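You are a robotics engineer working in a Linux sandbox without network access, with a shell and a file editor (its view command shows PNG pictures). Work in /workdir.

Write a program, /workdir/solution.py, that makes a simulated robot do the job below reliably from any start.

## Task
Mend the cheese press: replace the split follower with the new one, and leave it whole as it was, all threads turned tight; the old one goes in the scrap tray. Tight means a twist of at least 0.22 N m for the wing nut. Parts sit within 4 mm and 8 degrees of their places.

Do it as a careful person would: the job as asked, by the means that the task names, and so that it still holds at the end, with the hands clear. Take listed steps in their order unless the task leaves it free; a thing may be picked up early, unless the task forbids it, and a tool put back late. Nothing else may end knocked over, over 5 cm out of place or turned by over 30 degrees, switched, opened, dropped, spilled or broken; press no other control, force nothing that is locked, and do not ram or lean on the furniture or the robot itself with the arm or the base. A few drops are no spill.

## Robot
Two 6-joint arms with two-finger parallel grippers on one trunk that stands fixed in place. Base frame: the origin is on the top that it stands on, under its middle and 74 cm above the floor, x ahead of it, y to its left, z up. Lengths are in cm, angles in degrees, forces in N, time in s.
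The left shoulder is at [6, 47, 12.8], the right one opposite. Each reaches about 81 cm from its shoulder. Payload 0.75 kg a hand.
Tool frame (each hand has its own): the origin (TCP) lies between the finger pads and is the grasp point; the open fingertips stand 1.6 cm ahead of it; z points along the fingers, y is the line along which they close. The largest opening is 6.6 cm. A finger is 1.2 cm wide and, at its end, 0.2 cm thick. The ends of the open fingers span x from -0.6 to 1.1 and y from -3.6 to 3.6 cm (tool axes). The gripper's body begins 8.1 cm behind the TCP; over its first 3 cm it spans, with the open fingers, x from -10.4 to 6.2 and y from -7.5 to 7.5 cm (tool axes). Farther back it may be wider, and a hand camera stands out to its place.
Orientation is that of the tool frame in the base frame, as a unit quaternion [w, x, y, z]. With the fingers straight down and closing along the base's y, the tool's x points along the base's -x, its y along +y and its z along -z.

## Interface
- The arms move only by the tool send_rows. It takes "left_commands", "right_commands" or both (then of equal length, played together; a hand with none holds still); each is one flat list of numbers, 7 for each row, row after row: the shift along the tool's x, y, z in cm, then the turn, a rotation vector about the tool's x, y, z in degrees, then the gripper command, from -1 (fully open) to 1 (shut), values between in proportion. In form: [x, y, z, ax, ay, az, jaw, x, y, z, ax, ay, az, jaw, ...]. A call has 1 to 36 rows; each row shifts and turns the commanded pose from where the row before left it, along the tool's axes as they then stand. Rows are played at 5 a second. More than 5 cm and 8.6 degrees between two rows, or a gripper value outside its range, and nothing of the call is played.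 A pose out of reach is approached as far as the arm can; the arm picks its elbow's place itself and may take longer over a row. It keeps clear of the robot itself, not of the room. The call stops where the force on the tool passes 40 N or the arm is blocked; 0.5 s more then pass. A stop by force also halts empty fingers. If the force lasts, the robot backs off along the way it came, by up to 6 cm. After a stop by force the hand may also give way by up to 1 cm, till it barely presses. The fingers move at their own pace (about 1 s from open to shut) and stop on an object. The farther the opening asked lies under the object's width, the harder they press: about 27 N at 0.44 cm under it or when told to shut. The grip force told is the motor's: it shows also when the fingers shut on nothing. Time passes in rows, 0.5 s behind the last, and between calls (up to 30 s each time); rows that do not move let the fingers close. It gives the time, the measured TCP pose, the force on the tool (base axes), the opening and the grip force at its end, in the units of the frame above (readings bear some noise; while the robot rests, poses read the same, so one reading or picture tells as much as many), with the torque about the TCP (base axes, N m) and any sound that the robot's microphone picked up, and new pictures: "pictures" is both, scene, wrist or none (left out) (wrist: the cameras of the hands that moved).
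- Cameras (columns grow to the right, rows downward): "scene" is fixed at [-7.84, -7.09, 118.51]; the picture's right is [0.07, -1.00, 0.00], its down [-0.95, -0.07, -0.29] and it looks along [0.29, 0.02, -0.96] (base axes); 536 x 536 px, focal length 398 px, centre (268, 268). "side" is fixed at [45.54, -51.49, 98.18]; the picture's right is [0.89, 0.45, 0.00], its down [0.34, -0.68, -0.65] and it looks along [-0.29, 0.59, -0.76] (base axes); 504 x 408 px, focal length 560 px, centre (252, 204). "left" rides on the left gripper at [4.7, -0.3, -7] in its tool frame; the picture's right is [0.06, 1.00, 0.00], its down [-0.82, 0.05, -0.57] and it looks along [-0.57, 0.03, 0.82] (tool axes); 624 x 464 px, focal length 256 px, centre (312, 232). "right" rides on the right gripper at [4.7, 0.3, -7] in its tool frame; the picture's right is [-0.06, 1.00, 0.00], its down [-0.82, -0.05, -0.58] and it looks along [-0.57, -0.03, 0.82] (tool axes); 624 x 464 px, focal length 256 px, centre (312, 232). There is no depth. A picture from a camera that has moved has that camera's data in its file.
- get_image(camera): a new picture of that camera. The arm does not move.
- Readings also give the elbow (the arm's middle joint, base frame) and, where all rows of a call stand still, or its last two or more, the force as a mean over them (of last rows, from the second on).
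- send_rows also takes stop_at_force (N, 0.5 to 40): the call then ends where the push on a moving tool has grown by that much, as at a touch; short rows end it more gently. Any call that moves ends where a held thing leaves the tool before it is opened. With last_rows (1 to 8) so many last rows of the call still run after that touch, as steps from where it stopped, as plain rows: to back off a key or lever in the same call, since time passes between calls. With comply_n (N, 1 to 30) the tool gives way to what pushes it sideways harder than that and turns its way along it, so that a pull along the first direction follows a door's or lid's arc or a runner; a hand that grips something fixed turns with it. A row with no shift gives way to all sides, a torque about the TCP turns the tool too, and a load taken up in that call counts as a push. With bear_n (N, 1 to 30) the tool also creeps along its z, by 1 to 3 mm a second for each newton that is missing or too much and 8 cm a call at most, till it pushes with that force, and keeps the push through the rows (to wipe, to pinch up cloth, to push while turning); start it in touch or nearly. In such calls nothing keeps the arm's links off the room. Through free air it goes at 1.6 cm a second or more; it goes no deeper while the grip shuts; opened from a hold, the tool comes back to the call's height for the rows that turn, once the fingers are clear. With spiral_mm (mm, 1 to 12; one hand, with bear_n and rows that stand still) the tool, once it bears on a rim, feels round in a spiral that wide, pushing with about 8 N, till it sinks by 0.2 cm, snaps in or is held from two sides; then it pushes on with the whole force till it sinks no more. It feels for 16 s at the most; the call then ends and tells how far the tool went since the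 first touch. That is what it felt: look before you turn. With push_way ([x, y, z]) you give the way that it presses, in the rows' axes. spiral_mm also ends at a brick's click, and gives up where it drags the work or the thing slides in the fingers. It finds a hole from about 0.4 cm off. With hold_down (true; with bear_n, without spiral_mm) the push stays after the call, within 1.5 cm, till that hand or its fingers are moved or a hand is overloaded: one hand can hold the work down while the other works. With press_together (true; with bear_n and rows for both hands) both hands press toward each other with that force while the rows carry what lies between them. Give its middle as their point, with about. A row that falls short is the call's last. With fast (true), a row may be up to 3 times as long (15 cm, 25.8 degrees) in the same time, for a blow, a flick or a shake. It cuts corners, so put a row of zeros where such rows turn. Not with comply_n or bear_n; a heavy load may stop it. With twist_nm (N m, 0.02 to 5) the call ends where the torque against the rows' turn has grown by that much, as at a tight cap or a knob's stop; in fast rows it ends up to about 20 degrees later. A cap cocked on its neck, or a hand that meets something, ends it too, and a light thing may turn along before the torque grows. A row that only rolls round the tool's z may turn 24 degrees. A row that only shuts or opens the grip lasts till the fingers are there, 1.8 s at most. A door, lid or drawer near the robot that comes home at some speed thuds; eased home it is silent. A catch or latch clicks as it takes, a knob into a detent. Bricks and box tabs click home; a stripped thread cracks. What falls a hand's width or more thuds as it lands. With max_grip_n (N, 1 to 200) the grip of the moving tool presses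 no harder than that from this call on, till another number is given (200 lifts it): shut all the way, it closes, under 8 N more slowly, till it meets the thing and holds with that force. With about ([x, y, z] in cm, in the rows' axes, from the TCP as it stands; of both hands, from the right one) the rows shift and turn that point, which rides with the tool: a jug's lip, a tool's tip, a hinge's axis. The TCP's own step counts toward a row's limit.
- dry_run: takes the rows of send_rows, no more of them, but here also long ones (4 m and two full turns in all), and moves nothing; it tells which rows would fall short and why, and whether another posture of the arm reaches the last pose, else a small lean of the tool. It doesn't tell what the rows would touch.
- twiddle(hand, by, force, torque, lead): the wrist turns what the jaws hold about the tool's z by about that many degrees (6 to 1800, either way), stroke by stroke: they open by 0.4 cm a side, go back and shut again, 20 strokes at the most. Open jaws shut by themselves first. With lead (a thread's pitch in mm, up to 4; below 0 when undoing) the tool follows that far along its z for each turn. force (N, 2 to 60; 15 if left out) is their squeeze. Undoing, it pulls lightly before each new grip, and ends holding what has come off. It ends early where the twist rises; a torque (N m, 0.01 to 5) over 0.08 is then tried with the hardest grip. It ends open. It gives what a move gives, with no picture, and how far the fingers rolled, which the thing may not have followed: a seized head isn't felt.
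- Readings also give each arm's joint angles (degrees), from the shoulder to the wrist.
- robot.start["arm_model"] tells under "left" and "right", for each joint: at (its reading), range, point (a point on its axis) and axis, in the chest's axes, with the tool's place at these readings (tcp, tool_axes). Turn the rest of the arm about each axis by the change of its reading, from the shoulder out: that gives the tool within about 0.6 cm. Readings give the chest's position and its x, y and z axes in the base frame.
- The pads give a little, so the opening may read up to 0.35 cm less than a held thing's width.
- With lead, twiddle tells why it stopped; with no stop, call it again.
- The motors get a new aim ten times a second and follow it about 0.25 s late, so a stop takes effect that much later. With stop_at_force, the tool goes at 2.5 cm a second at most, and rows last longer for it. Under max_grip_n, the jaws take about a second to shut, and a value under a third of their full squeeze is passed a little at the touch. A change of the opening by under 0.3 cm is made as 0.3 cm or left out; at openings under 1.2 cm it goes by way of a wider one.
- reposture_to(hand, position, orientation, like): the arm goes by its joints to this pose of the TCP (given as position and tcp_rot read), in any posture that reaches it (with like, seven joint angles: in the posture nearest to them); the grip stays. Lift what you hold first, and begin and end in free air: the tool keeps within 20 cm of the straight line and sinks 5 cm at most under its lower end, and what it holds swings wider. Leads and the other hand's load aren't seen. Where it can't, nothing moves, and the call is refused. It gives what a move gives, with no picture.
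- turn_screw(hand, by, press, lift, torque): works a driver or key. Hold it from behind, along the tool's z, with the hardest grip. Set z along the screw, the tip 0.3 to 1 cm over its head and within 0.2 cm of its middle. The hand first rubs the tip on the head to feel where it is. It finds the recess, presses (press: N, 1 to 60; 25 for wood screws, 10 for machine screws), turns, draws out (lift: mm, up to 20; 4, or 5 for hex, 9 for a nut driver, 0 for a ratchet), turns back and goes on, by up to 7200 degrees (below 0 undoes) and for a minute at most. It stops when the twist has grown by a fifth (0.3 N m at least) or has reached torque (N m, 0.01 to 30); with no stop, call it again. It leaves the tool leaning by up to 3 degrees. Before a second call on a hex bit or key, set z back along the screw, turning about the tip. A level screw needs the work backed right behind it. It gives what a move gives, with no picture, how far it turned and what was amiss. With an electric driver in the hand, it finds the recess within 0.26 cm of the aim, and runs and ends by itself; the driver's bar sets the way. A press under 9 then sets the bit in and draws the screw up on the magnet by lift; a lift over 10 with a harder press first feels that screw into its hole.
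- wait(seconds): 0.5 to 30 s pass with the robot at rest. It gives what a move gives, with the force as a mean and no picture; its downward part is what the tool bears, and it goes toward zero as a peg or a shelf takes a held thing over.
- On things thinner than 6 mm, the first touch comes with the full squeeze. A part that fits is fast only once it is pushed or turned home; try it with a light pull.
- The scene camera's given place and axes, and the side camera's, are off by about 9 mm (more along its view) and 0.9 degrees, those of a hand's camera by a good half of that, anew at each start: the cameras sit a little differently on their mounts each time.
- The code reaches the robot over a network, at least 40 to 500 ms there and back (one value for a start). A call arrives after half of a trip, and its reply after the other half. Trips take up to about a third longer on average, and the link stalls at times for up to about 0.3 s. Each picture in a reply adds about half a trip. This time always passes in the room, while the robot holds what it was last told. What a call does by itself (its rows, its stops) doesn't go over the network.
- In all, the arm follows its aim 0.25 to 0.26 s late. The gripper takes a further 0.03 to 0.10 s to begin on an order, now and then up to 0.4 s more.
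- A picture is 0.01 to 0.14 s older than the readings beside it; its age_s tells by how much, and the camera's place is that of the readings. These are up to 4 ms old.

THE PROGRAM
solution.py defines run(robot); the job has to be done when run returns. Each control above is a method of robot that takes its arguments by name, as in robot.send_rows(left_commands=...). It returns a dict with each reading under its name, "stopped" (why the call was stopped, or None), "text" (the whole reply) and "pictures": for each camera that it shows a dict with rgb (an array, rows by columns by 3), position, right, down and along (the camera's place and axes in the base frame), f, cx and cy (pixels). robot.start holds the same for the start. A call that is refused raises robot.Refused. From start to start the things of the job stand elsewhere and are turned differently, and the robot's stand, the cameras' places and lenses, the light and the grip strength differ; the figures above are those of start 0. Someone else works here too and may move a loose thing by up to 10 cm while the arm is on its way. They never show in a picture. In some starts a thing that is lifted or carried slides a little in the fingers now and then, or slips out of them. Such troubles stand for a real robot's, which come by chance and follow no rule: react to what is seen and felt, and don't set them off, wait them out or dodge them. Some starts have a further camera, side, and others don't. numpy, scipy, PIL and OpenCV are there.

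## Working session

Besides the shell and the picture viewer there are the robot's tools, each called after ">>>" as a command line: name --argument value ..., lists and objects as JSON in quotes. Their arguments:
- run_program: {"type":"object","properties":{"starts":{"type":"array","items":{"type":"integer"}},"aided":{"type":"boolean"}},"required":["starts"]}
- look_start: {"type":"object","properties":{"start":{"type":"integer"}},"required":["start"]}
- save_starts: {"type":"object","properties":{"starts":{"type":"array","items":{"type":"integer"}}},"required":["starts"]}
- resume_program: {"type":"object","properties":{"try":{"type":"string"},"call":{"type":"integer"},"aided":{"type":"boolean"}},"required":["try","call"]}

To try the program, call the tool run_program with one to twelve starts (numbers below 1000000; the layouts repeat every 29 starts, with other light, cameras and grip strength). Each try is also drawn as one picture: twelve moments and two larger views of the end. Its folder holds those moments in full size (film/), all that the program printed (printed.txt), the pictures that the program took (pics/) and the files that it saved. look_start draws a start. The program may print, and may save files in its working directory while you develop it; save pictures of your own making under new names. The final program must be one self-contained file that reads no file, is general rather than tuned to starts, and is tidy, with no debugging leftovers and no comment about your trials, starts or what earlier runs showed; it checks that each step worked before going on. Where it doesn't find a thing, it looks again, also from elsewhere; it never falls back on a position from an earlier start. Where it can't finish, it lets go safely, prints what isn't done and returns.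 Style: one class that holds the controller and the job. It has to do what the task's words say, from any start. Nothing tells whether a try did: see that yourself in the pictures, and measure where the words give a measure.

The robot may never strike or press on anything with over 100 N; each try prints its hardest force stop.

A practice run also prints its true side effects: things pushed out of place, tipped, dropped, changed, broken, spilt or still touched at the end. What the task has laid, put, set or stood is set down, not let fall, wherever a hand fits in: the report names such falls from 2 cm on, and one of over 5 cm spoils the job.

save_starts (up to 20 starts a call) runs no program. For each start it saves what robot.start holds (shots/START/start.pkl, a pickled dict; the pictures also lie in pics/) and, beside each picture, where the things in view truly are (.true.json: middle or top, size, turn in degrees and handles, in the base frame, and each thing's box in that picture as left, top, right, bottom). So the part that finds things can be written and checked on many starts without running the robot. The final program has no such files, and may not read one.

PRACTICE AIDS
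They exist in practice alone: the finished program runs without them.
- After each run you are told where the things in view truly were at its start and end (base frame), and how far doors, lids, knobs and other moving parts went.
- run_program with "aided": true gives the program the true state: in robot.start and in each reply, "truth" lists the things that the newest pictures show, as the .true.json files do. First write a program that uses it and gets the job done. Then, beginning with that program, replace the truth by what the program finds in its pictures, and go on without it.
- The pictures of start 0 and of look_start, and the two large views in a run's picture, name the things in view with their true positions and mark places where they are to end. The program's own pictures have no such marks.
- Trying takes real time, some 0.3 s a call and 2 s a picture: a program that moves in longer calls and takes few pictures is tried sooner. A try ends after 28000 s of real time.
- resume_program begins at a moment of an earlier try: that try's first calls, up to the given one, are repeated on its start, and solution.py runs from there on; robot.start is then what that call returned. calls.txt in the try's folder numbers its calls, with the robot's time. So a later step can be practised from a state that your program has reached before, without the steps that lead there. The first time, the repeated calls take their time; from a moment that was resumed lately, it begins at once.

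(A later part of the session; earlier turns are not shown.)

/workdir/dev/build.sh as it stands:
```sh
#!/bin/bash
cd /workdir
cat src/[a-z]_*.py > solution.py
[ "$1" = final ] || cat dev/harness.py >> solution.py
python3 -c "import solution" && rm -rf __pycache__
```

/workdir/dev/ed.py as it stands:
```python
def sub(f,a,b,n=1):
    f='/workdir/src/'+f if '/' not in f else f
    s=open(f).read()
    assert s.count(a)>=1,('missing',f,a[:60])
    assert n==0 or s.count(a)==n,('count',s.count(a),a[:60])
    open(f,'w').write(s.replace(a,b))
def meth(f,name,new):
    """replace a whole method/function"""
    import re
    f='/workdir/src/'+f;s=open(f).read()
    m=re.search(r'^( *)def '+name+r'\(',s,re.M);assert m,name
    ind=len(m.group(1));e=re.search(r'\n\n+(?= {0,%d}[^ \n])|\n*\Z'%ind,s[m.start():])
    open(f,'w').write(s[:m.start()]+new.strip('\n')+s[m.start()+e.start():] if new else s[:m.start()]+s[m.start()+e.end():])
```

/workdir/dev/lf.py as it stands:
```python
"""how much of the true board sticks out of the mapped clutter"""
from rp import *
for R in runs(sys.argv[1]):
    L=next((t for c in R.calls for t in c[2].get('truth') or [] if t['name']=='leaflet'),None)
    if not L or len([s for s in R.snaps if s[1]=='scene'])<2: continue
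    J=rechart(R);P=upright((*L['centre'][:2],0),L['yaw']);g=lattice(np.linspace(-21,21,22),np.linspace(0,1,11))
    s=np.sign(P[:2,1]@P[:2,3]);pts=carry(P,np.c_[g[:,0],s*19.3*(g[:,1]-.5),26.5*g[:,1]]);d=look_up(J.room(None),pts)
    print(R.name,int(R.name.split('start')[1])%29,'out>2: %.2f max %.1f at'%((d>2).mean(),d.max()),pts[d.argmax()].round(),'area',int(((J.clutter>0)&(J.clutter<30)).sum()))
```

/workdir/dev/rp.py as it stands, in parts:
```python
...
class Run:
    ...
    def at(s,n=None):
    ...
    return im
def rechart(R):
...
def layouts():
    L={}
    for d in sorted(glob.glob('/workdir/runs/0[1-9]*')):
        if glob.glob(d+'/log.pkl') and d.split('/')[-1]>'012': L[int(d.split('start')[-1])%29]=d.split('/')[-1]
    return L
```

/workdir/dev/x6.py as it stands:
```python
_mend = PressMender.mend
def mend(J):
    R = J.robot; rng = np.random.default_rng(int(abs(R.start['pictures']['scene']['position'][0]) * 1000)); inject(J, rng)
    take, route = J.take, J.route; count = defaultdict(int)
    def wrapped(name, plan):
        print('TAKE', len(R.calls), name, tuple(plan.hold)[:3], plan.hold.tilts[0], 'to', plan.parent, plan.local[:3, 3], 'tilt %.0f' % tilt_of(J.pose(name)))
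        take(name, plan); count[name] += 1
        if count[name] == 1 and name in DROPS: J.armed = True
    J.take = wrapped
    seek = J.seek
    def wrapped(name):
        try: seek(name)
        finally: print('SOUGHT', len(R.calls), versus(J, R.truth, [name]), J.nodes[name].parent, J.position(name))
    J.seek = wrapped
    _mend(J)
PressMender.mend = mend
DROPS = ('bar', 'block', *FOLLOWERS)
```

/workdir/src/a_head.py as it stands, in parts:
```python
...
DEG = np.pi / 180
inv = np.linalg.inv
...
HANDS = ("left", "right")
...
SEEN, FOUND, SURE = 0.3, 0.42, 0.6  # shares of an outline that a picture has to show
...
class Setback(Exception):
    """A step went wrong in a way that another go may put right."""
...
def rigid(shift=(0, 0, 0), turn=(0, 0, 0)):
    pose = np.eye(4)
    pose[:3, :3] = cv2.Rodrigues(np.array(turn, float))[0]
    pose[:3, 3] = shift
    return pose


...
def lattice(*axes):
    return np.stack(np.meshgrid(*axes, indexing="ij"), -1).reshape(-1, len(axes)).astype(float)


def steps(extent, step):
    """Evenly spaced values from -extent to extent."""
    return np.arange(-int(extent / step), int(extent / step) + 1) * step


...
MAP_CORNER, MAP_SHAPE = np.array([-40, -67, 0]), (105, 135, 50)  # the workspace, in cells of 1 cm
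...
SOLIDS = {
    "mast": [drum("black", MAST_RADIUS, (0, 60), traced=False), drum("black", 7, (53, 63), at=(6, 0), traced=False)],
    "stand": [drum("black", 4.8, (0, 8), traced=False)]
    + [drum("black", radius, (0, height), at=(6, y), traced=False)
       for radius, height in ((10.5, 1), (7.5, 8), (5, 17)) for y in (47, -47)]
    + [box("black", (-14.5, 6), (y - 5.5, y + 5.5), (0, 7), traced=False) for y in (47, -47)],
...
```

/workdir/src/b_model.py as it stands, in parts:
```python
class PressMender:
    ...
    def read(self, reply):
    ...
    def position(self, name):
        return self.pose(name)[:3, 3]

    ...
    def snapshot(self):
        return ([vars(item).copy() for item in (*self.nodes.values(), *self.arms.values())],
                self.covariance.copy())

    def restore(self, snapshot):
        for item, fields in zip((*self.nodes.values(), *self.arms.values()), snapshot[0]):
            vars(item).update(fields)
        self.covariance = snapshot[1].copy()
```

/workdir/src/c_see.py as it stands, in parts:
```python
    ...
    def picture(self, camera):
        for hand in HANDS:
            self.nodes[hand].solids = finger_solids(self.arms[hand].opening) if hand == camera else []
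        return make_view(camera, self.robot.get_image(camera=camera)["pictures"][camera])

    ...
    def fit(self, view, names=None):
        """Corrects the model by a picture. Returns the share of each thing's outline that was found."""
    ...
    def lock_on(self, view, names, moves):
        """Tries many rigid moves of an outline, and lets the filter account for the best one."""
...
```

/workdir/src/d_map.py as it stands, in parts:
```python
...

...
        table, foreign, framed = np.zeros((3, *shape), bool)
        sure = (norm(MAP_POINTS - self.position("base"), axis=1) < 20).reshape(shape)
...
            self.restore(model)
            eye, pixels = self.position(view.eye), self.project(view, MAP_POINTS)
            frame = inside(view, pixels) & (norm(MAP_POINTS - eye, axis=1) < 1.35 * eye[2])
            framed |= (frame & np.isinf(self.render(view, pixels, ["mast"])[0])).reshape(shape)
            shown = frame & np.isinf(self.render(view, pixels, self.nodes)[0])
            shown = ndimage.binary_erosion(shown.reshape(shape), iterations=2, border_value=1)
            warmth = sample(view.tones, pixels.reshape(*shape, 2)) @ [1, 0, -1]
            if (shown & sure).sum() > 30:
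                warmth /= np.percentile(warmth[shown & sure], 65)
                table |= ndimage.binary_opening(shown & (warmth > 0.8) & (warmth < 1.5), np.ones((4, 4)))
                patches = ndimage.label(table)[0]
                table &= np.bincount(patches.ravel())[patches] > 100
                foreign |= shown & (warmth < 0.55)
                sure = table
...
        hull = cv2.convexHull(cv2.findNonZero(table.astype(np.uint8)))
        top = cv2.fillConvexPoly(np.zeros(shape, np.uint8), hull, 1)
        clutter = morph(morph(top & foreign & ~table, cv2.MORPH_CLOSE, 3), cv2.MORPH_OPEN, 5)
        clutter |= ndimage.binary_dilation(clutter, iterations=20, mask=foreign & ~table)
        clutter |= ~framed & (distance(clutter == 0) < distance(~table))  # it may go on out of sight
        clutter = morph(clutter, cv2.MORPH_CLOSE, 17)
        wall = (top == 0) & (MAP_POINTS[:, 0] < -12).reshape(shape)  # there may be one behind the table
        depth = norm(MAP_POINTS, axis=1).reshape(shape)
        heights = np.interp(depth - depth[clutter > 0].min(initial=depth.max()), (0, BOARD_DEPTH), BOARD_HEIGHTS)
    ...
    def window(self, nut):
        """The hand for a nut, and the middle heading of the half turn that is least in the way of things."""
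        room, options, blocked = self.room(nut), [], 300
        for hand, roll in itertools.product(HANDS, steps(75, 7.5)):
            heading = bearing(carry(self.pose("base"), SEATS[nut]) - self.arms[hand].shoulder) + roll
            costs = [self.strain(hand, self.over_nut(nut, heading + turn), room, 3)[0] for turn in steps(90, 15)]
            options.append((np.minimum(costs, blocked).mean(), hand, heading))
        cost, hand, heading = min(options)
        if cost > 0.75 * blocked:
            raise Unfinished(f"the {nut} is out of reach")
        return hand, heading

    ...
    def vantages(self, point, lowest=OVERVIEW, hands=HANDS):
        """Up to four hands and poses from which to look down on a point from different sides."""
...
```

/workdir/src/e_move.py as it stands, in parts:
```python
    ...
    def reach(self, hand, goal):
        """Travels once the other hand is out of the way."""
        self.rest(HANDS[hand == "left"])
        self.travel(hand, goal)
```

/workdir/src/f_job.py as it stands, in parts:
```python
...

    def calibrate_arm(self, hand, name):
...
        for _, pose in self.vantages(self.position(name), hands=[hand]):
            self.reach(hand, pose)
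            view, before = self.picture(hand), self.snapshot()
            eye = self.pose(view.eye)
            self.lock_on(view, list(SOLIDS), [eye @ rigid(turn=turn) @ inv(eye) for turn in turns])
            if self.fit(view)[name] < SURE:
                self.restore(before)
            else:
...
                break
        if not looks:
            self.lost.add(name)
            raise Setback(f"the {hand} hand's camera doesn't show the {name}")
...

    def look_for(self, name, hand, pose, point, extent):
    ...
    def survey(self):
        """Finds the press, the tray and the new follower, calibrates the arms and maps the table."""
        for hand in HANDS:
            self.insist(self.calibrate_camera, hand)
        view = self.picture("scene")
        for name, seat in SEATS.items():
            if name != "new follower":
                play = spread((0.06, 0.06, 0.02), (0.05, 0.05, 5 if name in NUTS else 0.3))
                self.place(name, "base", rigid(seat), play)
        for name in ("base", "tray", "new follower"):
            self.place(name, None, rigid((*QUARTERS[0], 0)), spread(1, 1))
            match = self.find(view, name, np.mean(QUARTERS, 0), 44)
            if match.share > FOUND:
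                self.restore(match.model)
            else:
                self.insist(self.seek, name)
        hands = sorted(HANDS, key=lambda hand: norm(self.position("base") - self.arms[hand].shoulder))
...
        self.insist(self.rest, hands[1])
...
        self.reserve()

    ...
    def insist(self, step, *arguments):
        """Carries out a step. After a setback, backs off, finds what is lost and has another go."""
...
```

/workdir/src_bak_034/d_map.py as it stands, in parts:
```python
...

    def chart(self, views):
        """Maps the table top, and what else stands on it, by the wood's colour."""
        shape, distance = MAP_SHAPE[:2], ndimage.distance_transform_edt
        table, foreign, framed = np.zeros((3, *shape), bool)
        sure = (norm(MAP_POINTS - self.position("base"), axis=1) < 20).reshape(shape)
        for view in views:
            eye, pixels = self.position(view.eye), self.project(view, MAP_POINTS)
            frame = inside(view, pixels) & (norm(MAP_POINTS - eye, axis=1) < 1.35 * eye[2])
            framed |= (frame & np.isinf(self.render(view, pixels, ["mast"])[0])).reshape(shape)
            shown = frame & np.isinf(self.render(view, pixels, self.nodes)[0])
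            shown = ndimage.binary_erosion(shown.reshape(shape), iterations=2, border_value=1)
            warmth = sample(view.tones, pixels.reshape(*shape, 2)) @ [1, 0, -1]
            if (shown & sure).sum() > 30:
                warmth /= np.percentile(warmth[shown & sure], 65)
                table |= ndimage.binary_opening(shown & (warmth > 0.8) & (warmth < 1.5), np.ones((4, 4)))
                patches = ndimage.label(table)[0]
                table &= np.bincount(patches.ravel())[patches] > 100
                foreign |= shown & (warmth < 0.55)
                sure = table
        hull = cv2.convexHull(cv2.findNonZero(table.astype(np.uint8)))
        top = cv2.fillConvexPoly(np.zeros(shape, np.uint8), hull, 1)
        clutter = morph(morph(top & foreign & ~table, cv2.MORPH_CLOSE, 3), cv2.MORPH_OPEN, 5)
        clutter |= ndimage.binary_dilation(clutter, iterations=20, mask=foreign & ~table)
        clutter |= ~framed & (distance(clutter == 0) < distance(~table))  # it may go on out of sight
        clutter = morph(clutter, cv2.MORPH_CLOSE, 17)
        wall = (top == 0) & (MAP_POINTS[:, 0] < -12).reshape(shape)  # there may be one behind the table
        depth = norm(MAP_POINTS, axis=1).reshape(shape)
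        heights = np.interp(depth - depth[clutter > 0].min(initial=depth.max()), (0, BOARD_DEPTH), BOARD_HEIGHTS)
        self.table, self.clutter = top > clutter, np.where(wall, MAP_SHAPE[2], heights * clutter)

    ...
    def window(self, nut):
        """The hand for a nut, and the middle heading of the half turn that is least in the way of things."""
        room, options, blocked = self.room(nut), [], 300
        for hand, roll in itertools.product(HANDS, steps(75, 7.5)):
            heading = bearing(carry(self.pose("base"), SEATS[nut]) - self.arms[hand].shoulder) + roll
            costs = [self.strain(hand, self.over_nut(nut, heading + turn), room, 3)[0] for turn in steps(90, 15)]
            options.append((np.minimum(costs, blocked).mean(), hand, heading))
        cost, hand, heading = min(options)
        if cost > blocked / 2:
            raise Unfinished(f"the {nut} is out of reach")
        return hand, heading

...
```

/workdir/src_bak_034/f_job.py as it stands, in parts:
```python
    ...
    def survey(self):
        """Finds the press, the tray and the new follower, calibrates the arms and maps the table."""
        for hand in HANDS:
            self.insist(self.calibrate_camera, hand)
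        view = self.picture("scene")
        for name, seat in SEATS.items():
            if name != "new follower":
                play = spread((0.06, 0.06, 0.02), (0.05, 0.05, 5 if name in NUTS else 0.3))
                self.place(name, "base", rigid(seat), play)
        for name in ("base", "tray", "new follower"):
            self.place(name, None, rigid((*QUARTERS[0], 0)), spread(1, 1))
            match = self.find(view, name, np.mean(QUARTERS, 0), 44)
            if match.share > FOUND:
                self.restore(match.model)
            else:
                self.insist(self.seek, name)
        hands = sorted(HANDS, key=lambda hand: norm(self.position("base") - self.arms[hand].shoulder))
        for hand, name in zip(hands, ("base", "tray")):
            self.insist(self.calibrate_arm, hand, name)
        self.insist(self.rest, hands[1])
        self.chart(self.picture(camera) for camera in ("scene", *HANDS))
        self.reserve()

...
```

```bash
cd /workdir/dev; export OMP_NUM_THREADS=1; cat > q2.py <<'E'
from ed import *
sub('d_map.py','''    def chart(self, views):
        """Maps the table top, and what else stands on it, by the wood's colour."""
        shape, distance = MAP_SHAPE[:2], ndimage.distance_transform_edt
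''','''    def chart(self, looks):
        """Maps the table top, and what else stands on it, by the wood's colour. A look is a view with its model."""
        shape, distance, now = MAP_SHAPE[:2], ndimage.distance_transform_edt, self.snapshot()
''')
sub('d_map.py','''        for view in views:
''','''        for view, model in looks:
            self.restore(model)
''')
sub('d_map.py','''        hull = cv2.convexHull(''','''        self.restore(now)
        hull = cv2.convexHull(''')
sub('d_map.py','cost > blocked / 2','cost > 0.75 * blocked')
meth('f_job.py','calibrate_arm','''    def calibrate_arm(self, hand, name):
        """Finds an arm's joint errors by looking at a known thing from two sides. Returns these looks."""
        turns, looks = lattice(steps(10, 0.8), steps(10, 0.8), steps(6, 3)) * DEG, []
        for _, pose in self.vantages(self.position(name), hands=[hand]):
            self.reach(hand, pose)
            view, before = self.picture(hand), self.snapshot()
            eye = self.pose(view.eye)
            self.lock_on(view, list(SOLIDS), [eye @ rigid(turn=turn) @ inv(eye) for turn in turns])
            if self.fit(view)[name] < SURE:
                self.restore(before)
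            else:
                looks.append((view, self.snapshot()))
            if len(looks) == 2:
                break
        if not looks:
            self.lost.add(name)
            raise Setback(f"the {hand} hand's camera doesn't show the {name}")
        return looks
''')
sub('f_job.py','''        for hand, name in zip(hands, ("base", "tray")):
            self.insist(self.calibrate_arm, hand, name)
        self.insist(self.rest, hands[1])
        self.chart(self.picture(camera) for camera in ("scene", *HANDS))
''','''        looks = self.insist(self.calibrate_arm, hands[0], "base") + self.insist(self.calibrate_arm, hands[1], "tray")
        self.insist(self.rest, hands[1])
        self.chart([(self.picture(camera), self.snapshot()) for camera in ("scene", *HANDS)] + looks)
''')
s=open('rp.py').read();a=s.index('def rechart');b=s.index('def layouts')
open('rp.py','w').write(s[:a]+'''def rechart(R):
    n=[s[0] for s in R.snaps if s[1]=='scene'][1];J,v=R.at(n);S={s[0]:s[3] for s in R.snaps}
    J.chart([(R.view(k),S[k]) for k in (n,n+1,n+2)]+[(R.view(s[0]),R.after[s[0]]) for s in R.snaps if 'calibrate_arm' in s[2] and s[0] in R.after]);return J
'''+s[b:])
E
grep -q "A look is a view" ../src/d_map.py || python3 q2.py; cat pl.py; timeout 500 python3 lf.py '0[23]*' | grep -v "out>2: 0.00"
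```

```text
"""offline planning test: whole sequence on logged layouts"""
from rp import *
import multiprocessing as mp,os
cv2.setNumThreads(1)
MOVE=float(os.environ.get('M',0))
exec(os.environ.get('X',''))
by={}
for d in sorted(glob.glob('/workdir/runs/0[123]*')):
    if glob.glob(d+'/log.pkl') and d.split('/')[-1]>'012': by[int(d.split('start')[-1])%29]=d.split('/')[-1]
def one(k):
    R=Run(by.get(k) or sorted(glob.glob("/workdir/runs/*_start%d"%k))[-1].split("/")[-1]);n=[s[0] for s in R.snaps if 'straddle' in s[2]]
    if not n: return '%d none'%k
    J=rechart(R);J.spots={};rng=np.random.default_rng(k+int(os.environ.get('S',0)));t0=time.time();J.reserve();out=[]
    for nut in NUTS:
        h,m=J.window(nut);out.append('%s%d'%(h[0],wrap(m-bearing(J.position(nut)-J.arms[h].shoulder))))
    for name,goal in [*[(x,'table') for x in (*NUTS,'bar','block')],('split follower','tray'),*[(x,'press') for x in ('new follower','block','bar',*NUTS)]]:
        s=name[:3]
        if J.nodes[name].parent is None and MOVE:
            free=J.table&(J.heights(name)<.3);mg=ndimage.distance_transform_edt(free)
            for _ in range(50):
                p=rigid(np.r_[unit(rng.normal(size=2))*rng.uniform(.4,1)*MOVE,0])@J.pose(name)@upright((0,0,0),rng.uniform(-25,25))
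                if look_up(mg,carry(p,J.footprint(name))).min()>1: J.nodes[name].local=p;break
        for _ in range(4):
            if J.nodes[name].parent is None: J.nodes[name].local=J.pose(name)@upright((*rng.normal(size=2)*.4,0),rng.normal()*2)
            p=J.route(name,goal)
            if not p: out.append(s+' NOPLAN');return '%2d '%k+' '.join(out)
            room=J.room(name);a=J.strain(p.hold.hand,J.grasp(name,p.hold),room,4)[0]
            J.place(name,p.parent,p.local@J.tipping(name,p.hold),spread(.1,.1));b=J.strain(p.hold.hand,J.grasp(name,p.hold),room,4)[0]
            s+=':%s%s%.0f/%.0f'%(p.hold.hand[0],'L%d,'%p.hold.lean if p.hold.lean else '',a,b)
            if p.parent is None: s+='m%.0f'%look_up(ndimage.distance_transform_edt(J.table&(J.heights(name)<.3)),carry(J.pose(name),J.footprint(name))).min()
            J.spots.pop(name,None)
            if p.final: break
        else: s+=' LOOP'
        out.append(s)
    return '%2d '%k+' '.join(out)+' %.0fs'%(time.time()-t0)
if __name__=='__main__':
    ks=[int(a) for a in sys.argv[1:]] or sorted(by)
    with mp.Pool(2) as p: print(*p.map(one,ks),sep='\n')
020_start41 12 out>2: 0.01 max 2.4 at [54. 27. 26.] area 1139
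021_start89 2 out>2: 0.06 max 5.2 at [-14.   8.   5.] area 387
030_start155 10 out>2: 0.11 max 7.4 at [36. 39. 26.] area 1894
031_start118 2 out>2: 0.03 max 5.0 at [-14.   8.   5.] area 319
031_start155 10 out>2: 0.12 max 7.4 at [36. 39. 26.] area 1926
```

```bash
cd /workdir/dev; export OMP_NUM_THREADS=1; awk 'length>120{print FILENAME": "FNR}' ../src/*.py; sed -e "s/count = defaultdict(int)/count = defaultdict(int); when = {'bar': rng.choice([0, 0, 1, 2]), 'block': rng.choice([1, 2]), 'split follower': rng.choice([0, 1, 1]), 'new follower': rng.choice([0, 1, 2])}/" -e "s/if count\[name\] == 1 and name in DROPS/if count[name] == when.get(name)/" -e "/print('TAKE'/d" x6.py > x7.py; ./build.sh; cat x4.py x7.py >> ../solution.py; python3 -c "import ast;ast.parse(open('/workdir/solution.py').read())"; rm -rf ../src_bak_035; cp -r ../src ../src_bak_035; nohup python3 pl.py > /tmp/pl.txt 2>&1 &
```

```text
(no output)
```

>>> run_program --starts '[1025,1029,1030,1031,1032,1033,1034,1035,1036,1037,1038,1039]' --aided true

```text
start 1025: the program ran to its end; ended at 1308 s after 530 calls; force stops 0; side effects: none; picture: runs/035_start1025/film.png
truly, at the start (base frame, cm): press base middle [1.3, -20.8, 9.3], turned -98.0 degrees; whey pan middle [1.3, -20.8, 3.8], turned -98.0 degrees; cheese mould middle [1.3, -20.8, 7.4], turned -98.0 degrees; new follower middle [-16.8, 10.6, 1.6], turned 40.0 degrees; pusher block middle [1.3, -20.8, 12.7], turned -98.0 degrees; press bar middle [1.3, -20.8, 16.1], turned -98.0 degrees; wing nut middle [2.6, -10.9, 18.2], turned -98.0 degrees; wing nut middle [0.0, -30.7, 18.2], turned -98.0 degrees; split follower middle [1.3, -20.8, 10.5], turned -98.0 degrees; scrap top [1.0, 23.0, 0.4], turned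 -90.0 degrees; leaflet middle [24.8, 19.2, 13.3], turned -94.0 degrees
truly, at the end (base frame, cm): press base middle [1.3, -20.8, 9.3], turned -98.0 degrees; whey pan middle [1.3, -20.7, 3.8], turned -98.0 degrees; cheese mould middle [1.3, -20.7, 7.4], turned -98.0 degrees; new follower middle [1.3, -20.7, 10.5], turned -123.0 degrees; pusher block middle [1.3, -20.4, 14.6], turned 39.0 degrees; press bar middle [24.2, -24.1, 0.9], turned -135.0 degrees; wing nut middle [23.3, -37.1, 1.2], turned 30.0 degrees; wing nut middle [30.4, -30.0, 1.2], turned 45.0 degrees; split follower middle [-0.3, 23.8, 2.0], turned 135.0 degrees; scrap top [1.0, 23.0, 0.4], turned -90.0 degrees; leaflet middle [24.8, 19.2, 13.3], turned -94.0 degrees

start 1029: the program ran to its end; ended at 1883 s after 772 calls; force stops 0; side effects: none; picture: runs/035_start1029/film.png
truly, at the start (base frame, cm): press base middle [17.6, -7.7, 9.3], turned -96.0 degrees; whey pan middle [17.6, -7.7, 3.8], turned -96.0 degrees; cheese mould middle [17.6, -7.7, 7.4], turned -96.0 degrees; new follower middle [4.0, 25.2, 1.6], turned 31.0 degrees; pusher block middle [17.6, -7.7, 12.7], turned -96.0 degrees; press bar middle [17.6, -7.7, 16.1], turned -96.0 degrees; wing nut middle [18.5, 2.2, 18.2], turned -96.0 degrees; wing nut middle [16.6, -17.7, 18.2], turned -96.0 degrees; split follower middle [17.6, -7.7, 10.5], turned -96.0 degrees; scrap top [21.0, 23.0, 0.4], turned -90.0 degrees; leaflet middle [44.6, -2.9, 13.3], turned -84.0 degrees; scrap tray middle [21.0, 23.0, 1.3], turned -90.0 degrees
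truly, at the end (base frame, cm): press base middle [16.7, -7.8, 9.3], turned -100.0 degrees; whey pan middle [16.8, -7.8, 3.8], turned -100.0 degrees; cheese mould middle [16.8, -7.8, 7.4], turned -100.0 degrees; new follower middle [16.7, -7.8, 10.5], turned 62.0 degrees; pusher block middle [16.7, -7.9, 12.7], turned -62.0 degrees; press bar middle [16.9, -7.7, 16.1], turned -100.0 degrees; wing nut middle [18.5, 2.0, 18.2], turned 130.0 degrees; wing nut middle [14.9, -17.7, 18.2], turned -29.0 degrees; split follower middle [21.1, 23.2, 2.0], turned -78.0 degrees; scrap top [21.0, 23.0, 0.4], turned -90.0 degrees; scrap tray middle [21.0, 23.0, 1.3], turned -90.0 degrees

start 1030: the program ran to its end; ended at 1387 s after 535 calls; force stops 0; side effects: cp split was dropped, not set down; cp block was dropped, not set down; cp bar was dropped, not set down; picture: runs/035_start1030/film.png
truly, at the start (base frame, cm): press base middle [11.2, 22.1, 9.3], turned 158.0 degrees; whey pan middle [11.2, 22.1, 3.8], turned 158.0 degrees; cheese mould middle [11.2, 22.1, 7.4], turned 158.0 degrees; new follower middle [25.2, -22.9, 1.6], turned -75.0 degrees; pusher block middle [11.2, 22.1, 12.7], turned 158.0 degrees; press bar middle [11.2, 22.1, 16.1], turned 158.0 degrees; wing nut middle [20.5, 18.4, 18.2], turned 158.0 degrees; wing nut middle [2.0, 25.9, 18.2], turned 158.0 degrees; split follower middle [11.2, 22.1, 10.5], turned 158.0 degrees; scrap top [4.0, -18.0, 0.4], turned 90.0 degrees
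truly, at the end (base frame, cm): press base middle [11.3, 22.2, 9.3], turned 158.0 degrees; whey pan middle [11.3, 22.2, 3.8], turned 158.0 degrees; cheese mould middle [11.3, 22.2, 7.4], turned 158.0 degrees; new follower middle [11.2, 22.2, 10.5], turned -75.0 degrees; pusher block middle [11.2, 22.2, 12.7], turned -123.0 degrees; press bar middle [20.6, 31.8, 1.6], turned 161.0 degrees; wing nut middle [27.1, 7.2, 1.2], turned -75.0 degrees; wing nut middle [26.3, -1.9, 1.2], turned -90.0 degrees; split follower middle [4.0, -18.2, 2.0], turned -164.0 degrees; scrap top [4.0, -18.0, 0.4], turned 90.0 degrees

start 1031: the program ran to its end; ended at 1848 s after 711 calls; force stops 0; side effects: none; picture: runs/035_start1031/film.png
truly, at the start (base frame, cm): press base middle [16.1, 21.6, 9.3], turned 80.0 degrees; whey pan middle [16.1, 21.6, 3.8], turned 80.0 degrees; cheese mould middle [16.1, 21.6, 7.4], turned 80.0 degrees; new follower middle [29.3, -25.3, 1.6], turned 151.0 degrees; pusher block middle [16.1, 21.6, 12.7], turned 80.0 degrees; press bar middle [16.1, 21.6, 16.1], turned 80.0 degrees; wing nut middle [14.4, 11.8, 18.2], turned 80.0 degrees; wing nut middle [17.8, 31.5, 18.2], turned 80.0 degrees; split follower middle [16.1, 21.6, 10.5], turned 80.0 degrees; scrap top [9.0, -23.0, 0.4], turned 90.0 degrees
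truly, at the end (base frame, cm): press base middle [16.0, 21.7, 9.3], turned 80.0 degrees; whey pan middle [16.0, 21.7, 3.8], turned 80.0 degrees; cheese mould middle [16.0, 21.7, 7.4], turned 80.0 degrees; new follower middle [15.9, 21.8, 10.5], turned 93.0 degrees; pusher block middle [15.9, 21.8, 12.7], turned 156.0 degrees; press bar middle [15.9, 21.8, 16.1], turned 80.0 degrees; wing nut middle [14.3, 11.9, 18.2], turned -142.0 degrees; wing nut middle [17.7, 31.6, 18.2], turned 124.0 degrees; split follower middle [8.9, -23.2, 2.0], turned -150.0 degrees; scrap top [9.0, -23.0, 0.4], turned 90.0 degrees; scrap tray middle [9.0, -23.0, 1.3], turned 90.0 degrees

start 1032: the program ran to its end; ended at 1652 s after 691 calls; force stops 0; side effects: cp split was dropped, not set down; cp bar was dropped, not set down; cp follower was dropped, not set down; cp block was dropped, not set down; picture: runs/035_start1032/film.png
truly, at the start (base frame, cm): press base middle [19.6, 8.3, 9.3], turned 77.0 degrees; whey pan middle [19.6, 8.3, 3.8], turned 77.0 degrees; cheese mould middle [19.6, 8.3, 7.4], turned 77.0 degrees; new follower middle [25.0, -16.5, 1.6], turned 36.0 degrees; pusher block middle [19.6, 8.3, 12.7], turned 77.0 degrees; press bar middle [19.6, 8.3, 16.1], turned 77.0 degrees; wing nut middle [17.3, -1.4, 18.2], turned 77.0 degrees; wing nut middle [21.8, 18.0, 18.2], turned 77.0 degrees; split follower middle [19.6, 8.3, 10.5], turned 77.0 degrees; scrap top [4.0, -18.0, 0.4], turned 90.0 degrees; scrap tray middle [4.0, -18.0, 1.3], turned 90.0 degrees
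truly, at the end (base frame, cm): press base middle [19.5, 8.3, 9.3], turned 77.0 degrees; whey pan middle [19.5, 8.3, 3.8], turned 77.0 degrees; cheese mould middle [19.5, 8.3, 7.4], turned 77.0 degrees; new follower middle [19.5, 8.3, 10.5], turned 22.0 degrees; pusher block middle [19.4, 8.3, 12.7], turned 71.0 degrees; press bar middle [19.5, 8.3, 16.1], turned 77.0 degrees; wing nut middle [17.3, -1.4, 18.2], turned 133.0 degrees; wing nut middle [21.8, 18.0, 18.2], turned 110.0 degrees; split follower middle [3.7, -18.2, 2.0], turned -157.0 degrees; scrap top [3.7, -18.0, 0.4], turned 91.0 degrees

start 1033: the program ran to its end; ended at 1457 s after 426 calls; force stops 0; side effects: cp bar was dropped, not set down; cp split was dropped, not set down; cp follower was dropped, not set down; picture: runs/035_start1033/film.png
truly, at the start (base frame, cm): press base middle [22.8, 19.4, 9.3], turned 104.0 degrees; whey pan middle [22.8, 19.4, 3.8], turned 104.0 degrees; cheese mould middle [22.8, 19.4, 7.4], turned 104.0 degrees; new follower middle [26.9, -7.9, 1.6], turned 86.0 degrees; pusher block middle [22.8, 19.4, 12.7], turned 104.0 degrees; press bar middle [22.8, 19.4, 16.1], turned 104.0 degrees; wing nut middle [25.2, 9.7, 18.2], turned 104.0 degrees; wing nut middle [20.4, 29.1, 18.2], turned 104.0 degrees; split follower middle [22.8, 19.4, 10.5], turned 104.0 degrees; scrap top [9.0, -18.0, 0.4], turned 90.0 degrees
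truly, at the end (base frame, cm):

start 1034: the program ran to its end; ended at 540 s after 246 calls; force stops 0; side effects: none; picture: runs/035_start1034/film.png
truly, at the start (base frame, cm): press base middle [9.9, 21.2, 9.3], turned 127.0 degrees; whey pan middle [9.9, 21.2, 3.8], turned 127.0 degrees; cheese mould middle [9.9, 21.2, 7.4], turned 127.0 degrees; new follower middle [23.7, -4.3, 1.6], turned -56.0 degrees; pusher block middle [9.9, 21.2, 12.7], turned 127.0 degrees; press bar middle [9.9, 21.2, 16.1], turned 127.0 degrees; wing nut middle [15.9, 13.2, 18.2], turned 127.0 degrees; wing nut middle [4.0, 29.2, 18.2], turned 127.0 degrees; split follower middle [9.9, 21.2, 10.5], turned 127.0 degrees; scrap top [4.0, -18.0, 0.4], turned 90.0 degrees
truly, at the end (base frame, cm): press base middle [9.9, 21.3, 9.3], turned 127.0 degrees; whey pan middle [9.9, 21.3, 3.8], turned 127.0 degrees; cheese mould middle [9.9, 21.3, 7.4], turned 127.0 degrees; new follower middle [23.7, -4.3, 1.6], turned -56.0 degrees; pusher block middle [-21.9, 47.9, 2.4], turned 93.0 degrees; press bar middle [24.6, 39.0, 0.9], turned 90.0 degrees; wing nut middle [25.7, 5.9, 1.2], turned 0.0 degrees; wing nut middle [-10.8, 29.4, 1.2], turned -166.0 degrees; split follower middle [9.9, 21.3, 10.5], turned 127.0 degrees; scrap top [4.0, -18.0, 0.4], turned 90.0 degrees

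start 1035: the program ran to its end; ended at 1235 s after 645 calls; force stops 0; side effects: none; picture: runs/035_start1035/film.png
truly, at the start (base frame, cm): press base middle [15.8, 20.2, 9.3], turned 108.0 degrees; whey pan middle [15.8, 20.2, 3.8], turned 108.0 degrees; cheese mould middle [15.8, 20.2, 7.4], turned 108.0 degrees; new follower middle [20.1, -14.4, 1.6], turned -85.0 degrees; pusher block middle [15.8, 20.2, 12.7], turned 108.0 degrees; press bar middle [15.8, 20.2, 16.1], turned 108.0 degrees; wing nut middle [18.9, 10.7, 18.2], turned 108.0 degrees; wing nut middle [12.6, 29.7, 18.2], turned 108.0 degrees; split follower middle [15.8, 20.2, 10.5], turned 108.0 degrees; scrap top [4.0, -18.0, 0.4], turned 90.0 degrees
truly, at the end (base frame, cm): press base middle [15.8, 20.2, 9.3], turned 109.0 degrees; whey pan middle [15.8, 20.2, 3.8], turned 109.0 degrees; cheese mould middle [15.8, 20.2, 7.4], turned 109.0 degrees; new follower middle [15.8, 20.2, 10.5], turned 171.0 degrees; pusher block middle [15.8, 20.3, 12.7], turned 94.0 degrees; press bar middle [15.8, 20.2, 16.1], turned 108.0 degrees; wing nut middle [19.0, 10.7, 18.2], turned -74.0 degrees; wing nut middle [12.6, 29.7, 18.2], turned -105.0 degrees; split follower middle [4.6, -18.2, 2.0], turned 123.0 degrees; scrap top [4.0, -18.0, 0.4], turned 90.0 degrees

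start 1036: the program ran to its end; ended at 993 s after 370 calls; force stops 0; side effects: cp split on the floor; cp split was dropped, not set down; picture: runs/035_start1036/film.png
truly, at the start (base frame, cm): press base middle [6.8, 21.6, 9.3], turned 154.0 degrees; whey pan middle [6.8, 21.6, 3.8], turned 154.0 degrees; cheese mould middle [6.8, 21.6, 7.4], turned 154.0 degrees; new follower middle [22.1, -7.8, 1.6], turned -91.0 degrees; pusher block middle [6.8, 21.6, 12.7], turned 154.0 degrees; press bar middle [6.8, 21.6, 16.1], turned 154.0 degrees; wing nut middle [15.7, 17.2, 18.2], turned 154.0 degrees; wing nut middle [-2.2, 26.0, 18.2], turned 154.0 degrees; split follower middle [6.8, 21.6, 10.5], turned 154.0 degrees; scrap top [4.0, -18.0, 0.4], turned 90.0 degrees
truly, at the end (base frame, cm): press base middle [6.8, 21.7, 9.3], turned 154.0 degrees; whey pan middle [6.8, 21.7, 3.8], turned 154.0 degrees; cheese mould middle [6.8, 21.7, 7.4], turned 154.0 degrees; new follower middle [22.1, -7.8, 1.6], turned -90.0 degrees; pusher block middle [12.3, -1.9, 2.5], turned -155.0 degrees; press bar middle [25.4, 30.7, 0.9], turned 104.0 degrees; wing nut middle [24.8, 49.7, 1.2], turned -15.0 degrees; wing nut middle [29.4, 12.8, 1.2], turned -77.0 degrees; split follower middle [-18.6, 166.1, -72.4], turned -1.0 degrees; scrap top [4.0, -18.0, 0.4], turned 90.0 degrees

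start 1037: the program ran to its end; ended at 1042 s after 412 calls; force stops 0; side effects: none; picture: runs/035_start1037/film.png
truly, at the start (base frame, cm): press base middle [10.9, 26.2, 9.3], turned 32.0 degrees; whey pan middle [10.9, 26.2, 3.8], turned 32.0 degrees; cheese mould middle [10.9, 26.2, 7.4], turned 32.0 degrees; new follower middle [20.2, 4.0, 1.6], turned 87.0 degrees; pusher block middle [10.9, 26.2, 12.7], turned 32.0 degrees; press bar middle [10.9, 26.2, 16.1], turned 32.0 degrees; wing nut middle [2.5, 20.8, 18.2], turned 32.0 degrees; wing nut middle [19.4, 31.5, 18.2], turned 32.0 degrees; split follower middle [10.9, 26.2, 10.5], turned 32.0 degrees; scrap top [4.0, -18.0, 0.4], turned 90.0 degrees
truly, at the end (base frame, cm): press base middle [10.9, 26.2, 9.3], turned 32.0 degrees; whey pan middle [10.9, 26.2, 3.8], turned 32.0 degrees; cheese mould middle [10.9, 26.2, 7.4], turned 32.0 degrees; new follower middle [11.1, 26.2, 10.5], turned 42.0 degrees; pusher block middle [-14.6, 39.0, 2.4], turned 94.0 degrees; press bar middle [26.9, 49.4, 0.9], turned -92.0 degrees; wing nut middle [28.5, 21.4, 1.2], turned 59.0 degrees; wing nut middle [24.3, 15.4, 1.2], turned 134.0 degrees; split follower middle [3.8, -18.4, 2.0], turned 115.0 degrees; scrap top [3.9, -18.3, 0.4], turned 89.0 degrees

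start 1038: the program ran to its end; ended at 964 s after 355 calls; force stops 0; side effects: none; picture: runs/035_start1038/film.png
truly, at the start (base frame, cm): press base middle [6.3, 21.6, 9.3], turned 60.0 degrees; whey pan middle [6.3, 21.6, 3.8], turned 60.0 degrees; cheese mould middle [6.3, 21.6, 7.4], turned 60.0 degrees; new follower middle [17.1, -1.8, 1.6], turned 155.0 degrees; pusher block middle [6.3, 21.6, 12.7], turned 60.0 degrees; press bar middle [6.3, 21.6, 16.1], turned 60.0 degrees; wing nut middle [1.3, 13.0, 18.2], turned 60.0 degrees; wing nut middle [11.4, 30.3, 18.2], turned 60.0 degrees; split follower middle [6.3, 21.6, 10.5], turned 60.0 degrees; scrap top [4.0, -18.0, 0.4], turned 90.0 degrees
truly, at the end (base frame, cm): press base middle [6.3, 21.6, 9.3], turned 59.0 degrees; whey pan middle [6.3, 21.6, 3.8], turned 59.0 degrees; cheese mould middle [6.3, 21.6, 7.4], turned 59.0 degrees; new follower middle [17.1, -1.8, 1.6], turned 155.0 degrees; pusher block middle [-18.6, 31.4, 2.5], turned 78.0 degrees; press bar middle [25.9, 31.9, 0.9], turned 90.0 degrees; wing nut middle [-7.8, 30.2, 1.2], turned 180.0 degrees; wing nut middle [24.1, 51.8, 1.2], turned -165.0 degrees; split follower middle [6.3, 21.6, 10.5], turned 59.0 degrees; scrap top [4.0, -18.0, 0.4], turned 90.0 degrees

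start 1039: the program ran to its end; ended at 1671 s after 717 calls; force stops 1, the hardest at 40 N; side effects: none; picture: runs/035_start1039/film.png
truly, at the start (base frame, cm): press base middle [14.8, 24.0, 9.3], turned 92.0 degrees; whey pan middle [14.8, 24.0, 3.8], turned 92.0 degrees; cheese mould middle [14.8, 24.0, 7.4], turned 92.0 degrees; new follower middle [24.7, -6.5, 1.6], turned -131.0 degrees; pusher block middle [14.8, 24.0, 12.7], turned 92.0 degrees; press bar middle [14.8, 24.0, 16.1], turned 92.0 degrees; wing nut middle [15.1, 14.0, 18.2], turned 92.0 degrees; wing nut middle [14.4, 34.0, 18.2], turned 92.0 degrees; split follower middle [14.8, 24.0, 10.5], turned 92.0 degrees; scrap top [4.0, -18.0, 0.4], turned 90.0 degrees
truly, at the end (base frame, cm): press base middle [14.0, 24.0, 9.3], turned 89.0 degrees; whey pan middle [13.9, 24.0, 3.8], turned 89.0 degrees; cheese mould middle [14.1, 23.9, 7.4], turned 86.0 degrees; new follower middle [14.1, 24.1, 10.5], turned -135.0 degrees; pusher block middle [14.0, 24.0, 12.7], turned -117.0 degrees; press bar middle [14.0, 24.0, 16.1], turned 90.0 degrees; wing nut middle [13.9, 14.0, 18.2], turned -68.0 degrees; wing nut middle [14.1, 34.0, 18.2], turned -93.0 degrees; split follower middle [3.9, -18.1, 2.0], turned 149.0 degrees; scrap top [3.8, -18.1, 0.4], turned 90.0 degrees
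```

```bash
cd /workdir; cat /tmp/pl.txt | tail -70; ls; ls runs 2>/dev/null | tail -15
```

```text
 0 l0 l14 fir:l1/0m6 sec:l1/0m6 bar:l0/0m4 blo:l0/2m5 spl:l1/0m4:r1/0 new:lL7,4/3 blo:l2/0 bar:l0/0 fir:l0/0 sec:l0/0 269s
 1 l0 l0 fir:l3/0m6 sec:l0/0m5 bar:l0/0m5 blo:l0/0m4 spl:lL7,2/6m3:r0/0 new:r0/0m3:lL7,5/3 blo:l1/0 bar:l0/0 fir:l0/3 sec:l0/0 76s
 2 r0 l0 fir:r1/0m5 sec:l0/0m8 bar:l0/0m5 blo:l0/0m6 spl:rL7,6/2 new:rL7,2/6 blo:l0/0 bar:l0/0 fir:r0/1 sec:l0/0 104s
 3 l0 l0 fir:l0/0m5 sec:l0/0m4 bar:l0/0m5 blo:l0/1m4 spl:l1/0m6:r0/0 new:r0/0m6:l0/0 blo:l1/0 bar:l1/0 fir:l0/0 sec:l1/0 96s
 4 l0 r0 fir:l1/0m6 sec:r0/0m8 bar:r0/0m5 blo:r0/0m6 spl:lL7,7/2 new:lL7,4/7 blo:r0/0 bar:r0/0 fir:l0/1 sec:r0/0 269s
 5 r0 r0 fir:r2/0m15 sec:r0/0m5 bar:r0/0m6 blo:r0/0m6 spl:rL7,3/7m4:l1/0 new:l1/2m2:r4/0 blo:r0/0 bar:r0/0 fir:r0/2 sec:r0/0 91s
 6 l0 l0 fir:l0/0m8 sec:l0/0m5 bar:l0/0m6 blo:l0/1m5 spl:l1/2m4:r0/0 new:r0/0m4:l1/0 blo:l1/0 bar:l0/0 fir:l0/0 sec:l0/0 151s
 7 l0 l0 fir:l0/1m5 sec:l0/0m5 bar:l0/1m5 blo:l0/2m4 spl:l1/0m3:r2/0 new:lL7,5/3 blo:l2/0 bar:l1/0 fir:l1/0 sec:l0/0 99s
 8 l0 l45 fir:l1/0m6 sec:l3/0m4 bar:l0/0m4 blo:l0/1m3 spl:l1/0m3:rL14,7/5 new:l1/0 blo:l1/0 bar:l0/0 fir:l1/0 sec:l0/1 404s
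 9 l0 l0 fir:l0/0m8 sec:l4/0m6 bar:l0/0m5 blo:l0/0m5 spl:rL21,19/9 new:rL14,5/inf blo:l1/0 bar:l0/0 fir:l0/0 sec:l0/4 503s
10 r-74 r0 fir:r0/0m7 sec:r0/0m6 bar:r0/0m6 blo:r0/1m6 spl:r1/2m3:lL21,19/9 new:lL21,12/21m2:r3/0 blo:r1/0 bar:r0/0 fir:r0/1 sec:r0/0 830s
11 l0 l0 fir:l0/1m4 sec:l0/2m5 bar:l0/0m5 blo:l0/5m6 spl:l1/0m3:r1/0 new:l1/1 blo:l5/0 bar:l0/0 fir:l0/0 sec:l1/0 433s
12 r0 l0 fir:r0/0m6 sec:l1/0m6 bar:r0/0m6 blo:r0/0m6 spl:lL7,7/2 new:lL7,3/7 blo:r0/0 bar:r0/0 fir:r0/0 sec:l0/1 599s
13 l0 l0 fir:l0/0m7 sec:l0/0m5 bar:l0/0m5 blo:l0/1m5 spl:l1/2m4:r2/0 new:l1/2 blo:l1/0 bar:l0/0 fir:l0/0 sec:l1/0 655s
14 l0 r0 fir:l2/0m7 sec:r0/0m5 bar:r0/0m5 blo:r0/0m6 spl:lL14,9/5 new:lL14,5/9 blo:r1/0 bar:r0/0 fir:l0/2 sec:r0/0 612s
15 l0 l67 fir:l0/0m6 sec:l1/1m4 bar:l0/0m6 blo:l0/2m6 spl:l1/0m5:r0/0 new:r0/0m5:l0/1 blo:l3/0 bar:l0/0 fir:l0/0 sec:l1/0 331s
16 l0 l0 fir:l0/0m7 sec:l0/0m5 bar:l0/0m5 blo:l0/0m5 spl:l1/1m6:r0/0 new:r0/0m5:l1/1 blo:l0/0 bar:l0/0 fir:l0/0 sec:l0/0 273s
17 l0 r0 fir:l0/0m9 sec:r2/0m5 bar:l0/0m5 blo:l0/0m6 spl:rL14,11/5 new:rL14,5/11 blo:l0/0 bar:l0/0 fir:l0/0 sec:r0/2 146s
18 l0 l0 fir:l0/0m6 sec:l0/0m5 bar:l0/0m5 blo:l0/0m5 spl:l1/1m4:r0/0 new:lL14,6/7 blo:l0/0 bar:l0/0 fir:l0/0 sec:l0/0 82s
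19 l0 l0 fir:l0/0m6 sec:l0/0m5 bar:l0/0m5 blo:l0/1m5 spl:l1/2m2:r2/0 new:l3/0 blo:l1/0 bar:l0/0 fir:l0/0 sec:l0/0 107s
20 l0 l0 fir:l0/0m5 sec:l0/0m6 bar:l0/0m5 blo:l0/1m6 spl:l1/1m5:r0/0 new:r0/0m5:l1/0 blo:l1/0 bar:l0/0 fir:l0/0 sec:l1/0 219s
21 l0 l75 fir:l0/0m6 sec:l8/0m4 bar:l0/0m4 blo:l0/1m4 spl:l1/0m3:r2/0 new:lL14,6/5 blo:l1/0 bar:l0/0 fir:l9/0 sec:l0/2 140s
22 l0 l52 fir:l0/0m6 sec:l3/0m4 bar:l0/0m4 blo:l0/1m3 spl:lL7,2/5m3:r0/0 new:l0/1 blo:l0/0 bar:l0/0 fir:l0/0 sec:l0/0 86s
23 l0 l67 fir:l0/0m6 sec:l7/1m6 bar:l0/0m5 blo:l0/1m5 spl:l1/0m4:rL14,7/5 new:l1/1 blo:l1/0 bar:l0/0 fir:l0/0 sec:l1/0 92s
24 l0 l0 fir:l0/0m6 sec:l0/0m5 bar:l0/0m4 blo:l0/2m5 spl:l1/0m4:r1/0 new:r0/0m5:l0/1 blo:l2/0 bar:l0/0 fir:l0/0 sec:l0/0 94s
25 l0 l0 fir:l0/0m5 sec:l1/0m6 bar:l0/0m5 blo:l0/1m5 spl:l1/2m4:r1/0 new:r0/0m4:l2/0 blo:l1/0 bar:l0/0 fir:l0/0 sec:l0/1 70s
26 l0 r0 fir:l2/0m6 sec:r0/0m8 bar:r1/0m5 blo:r0/0m6 spl:lL7,5/2 new:lL7,3/5 blo:r0/0 bar:r0/1 fir:l0/2 sec:r0/0 76s
27 l0 r0 fir:l0/0m9 sec:r2/0m6 bar:l0/0m5 blo:l0/1m5 spl:rL14,9/5 new:rL14,5/10 blo:l1/0 bar:l0/0 fir:l0/0 sec:r0/2 74s
28 l0 l0 fir:l0/0m7 sec:l0/0m5 bar:l0/0m5 blo:l0/0m4 spl:l1/2m5:r0/0 new:r0/0m5:l2/1 blo:l0/0 bar:l0/0 fir:l0/0 sec:l1/0 93s
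dev
pics
runs
shots
solution.py
src
src_bak_012
src_bak_013
src_bak_016
src_bak_019
src_bak_020
src_bak_030
src_bak_031
src_bak_032
src_bak_034
src_bak_035
start0
034_start1026
034_start1027
034_start1028
035_start1025
035_start1029
035_start1030
035_start1031
035_start1032
035_start1033
035_start1034
035_start1035
035_start1036
035_start1037
035_start1038
035_start1039
```

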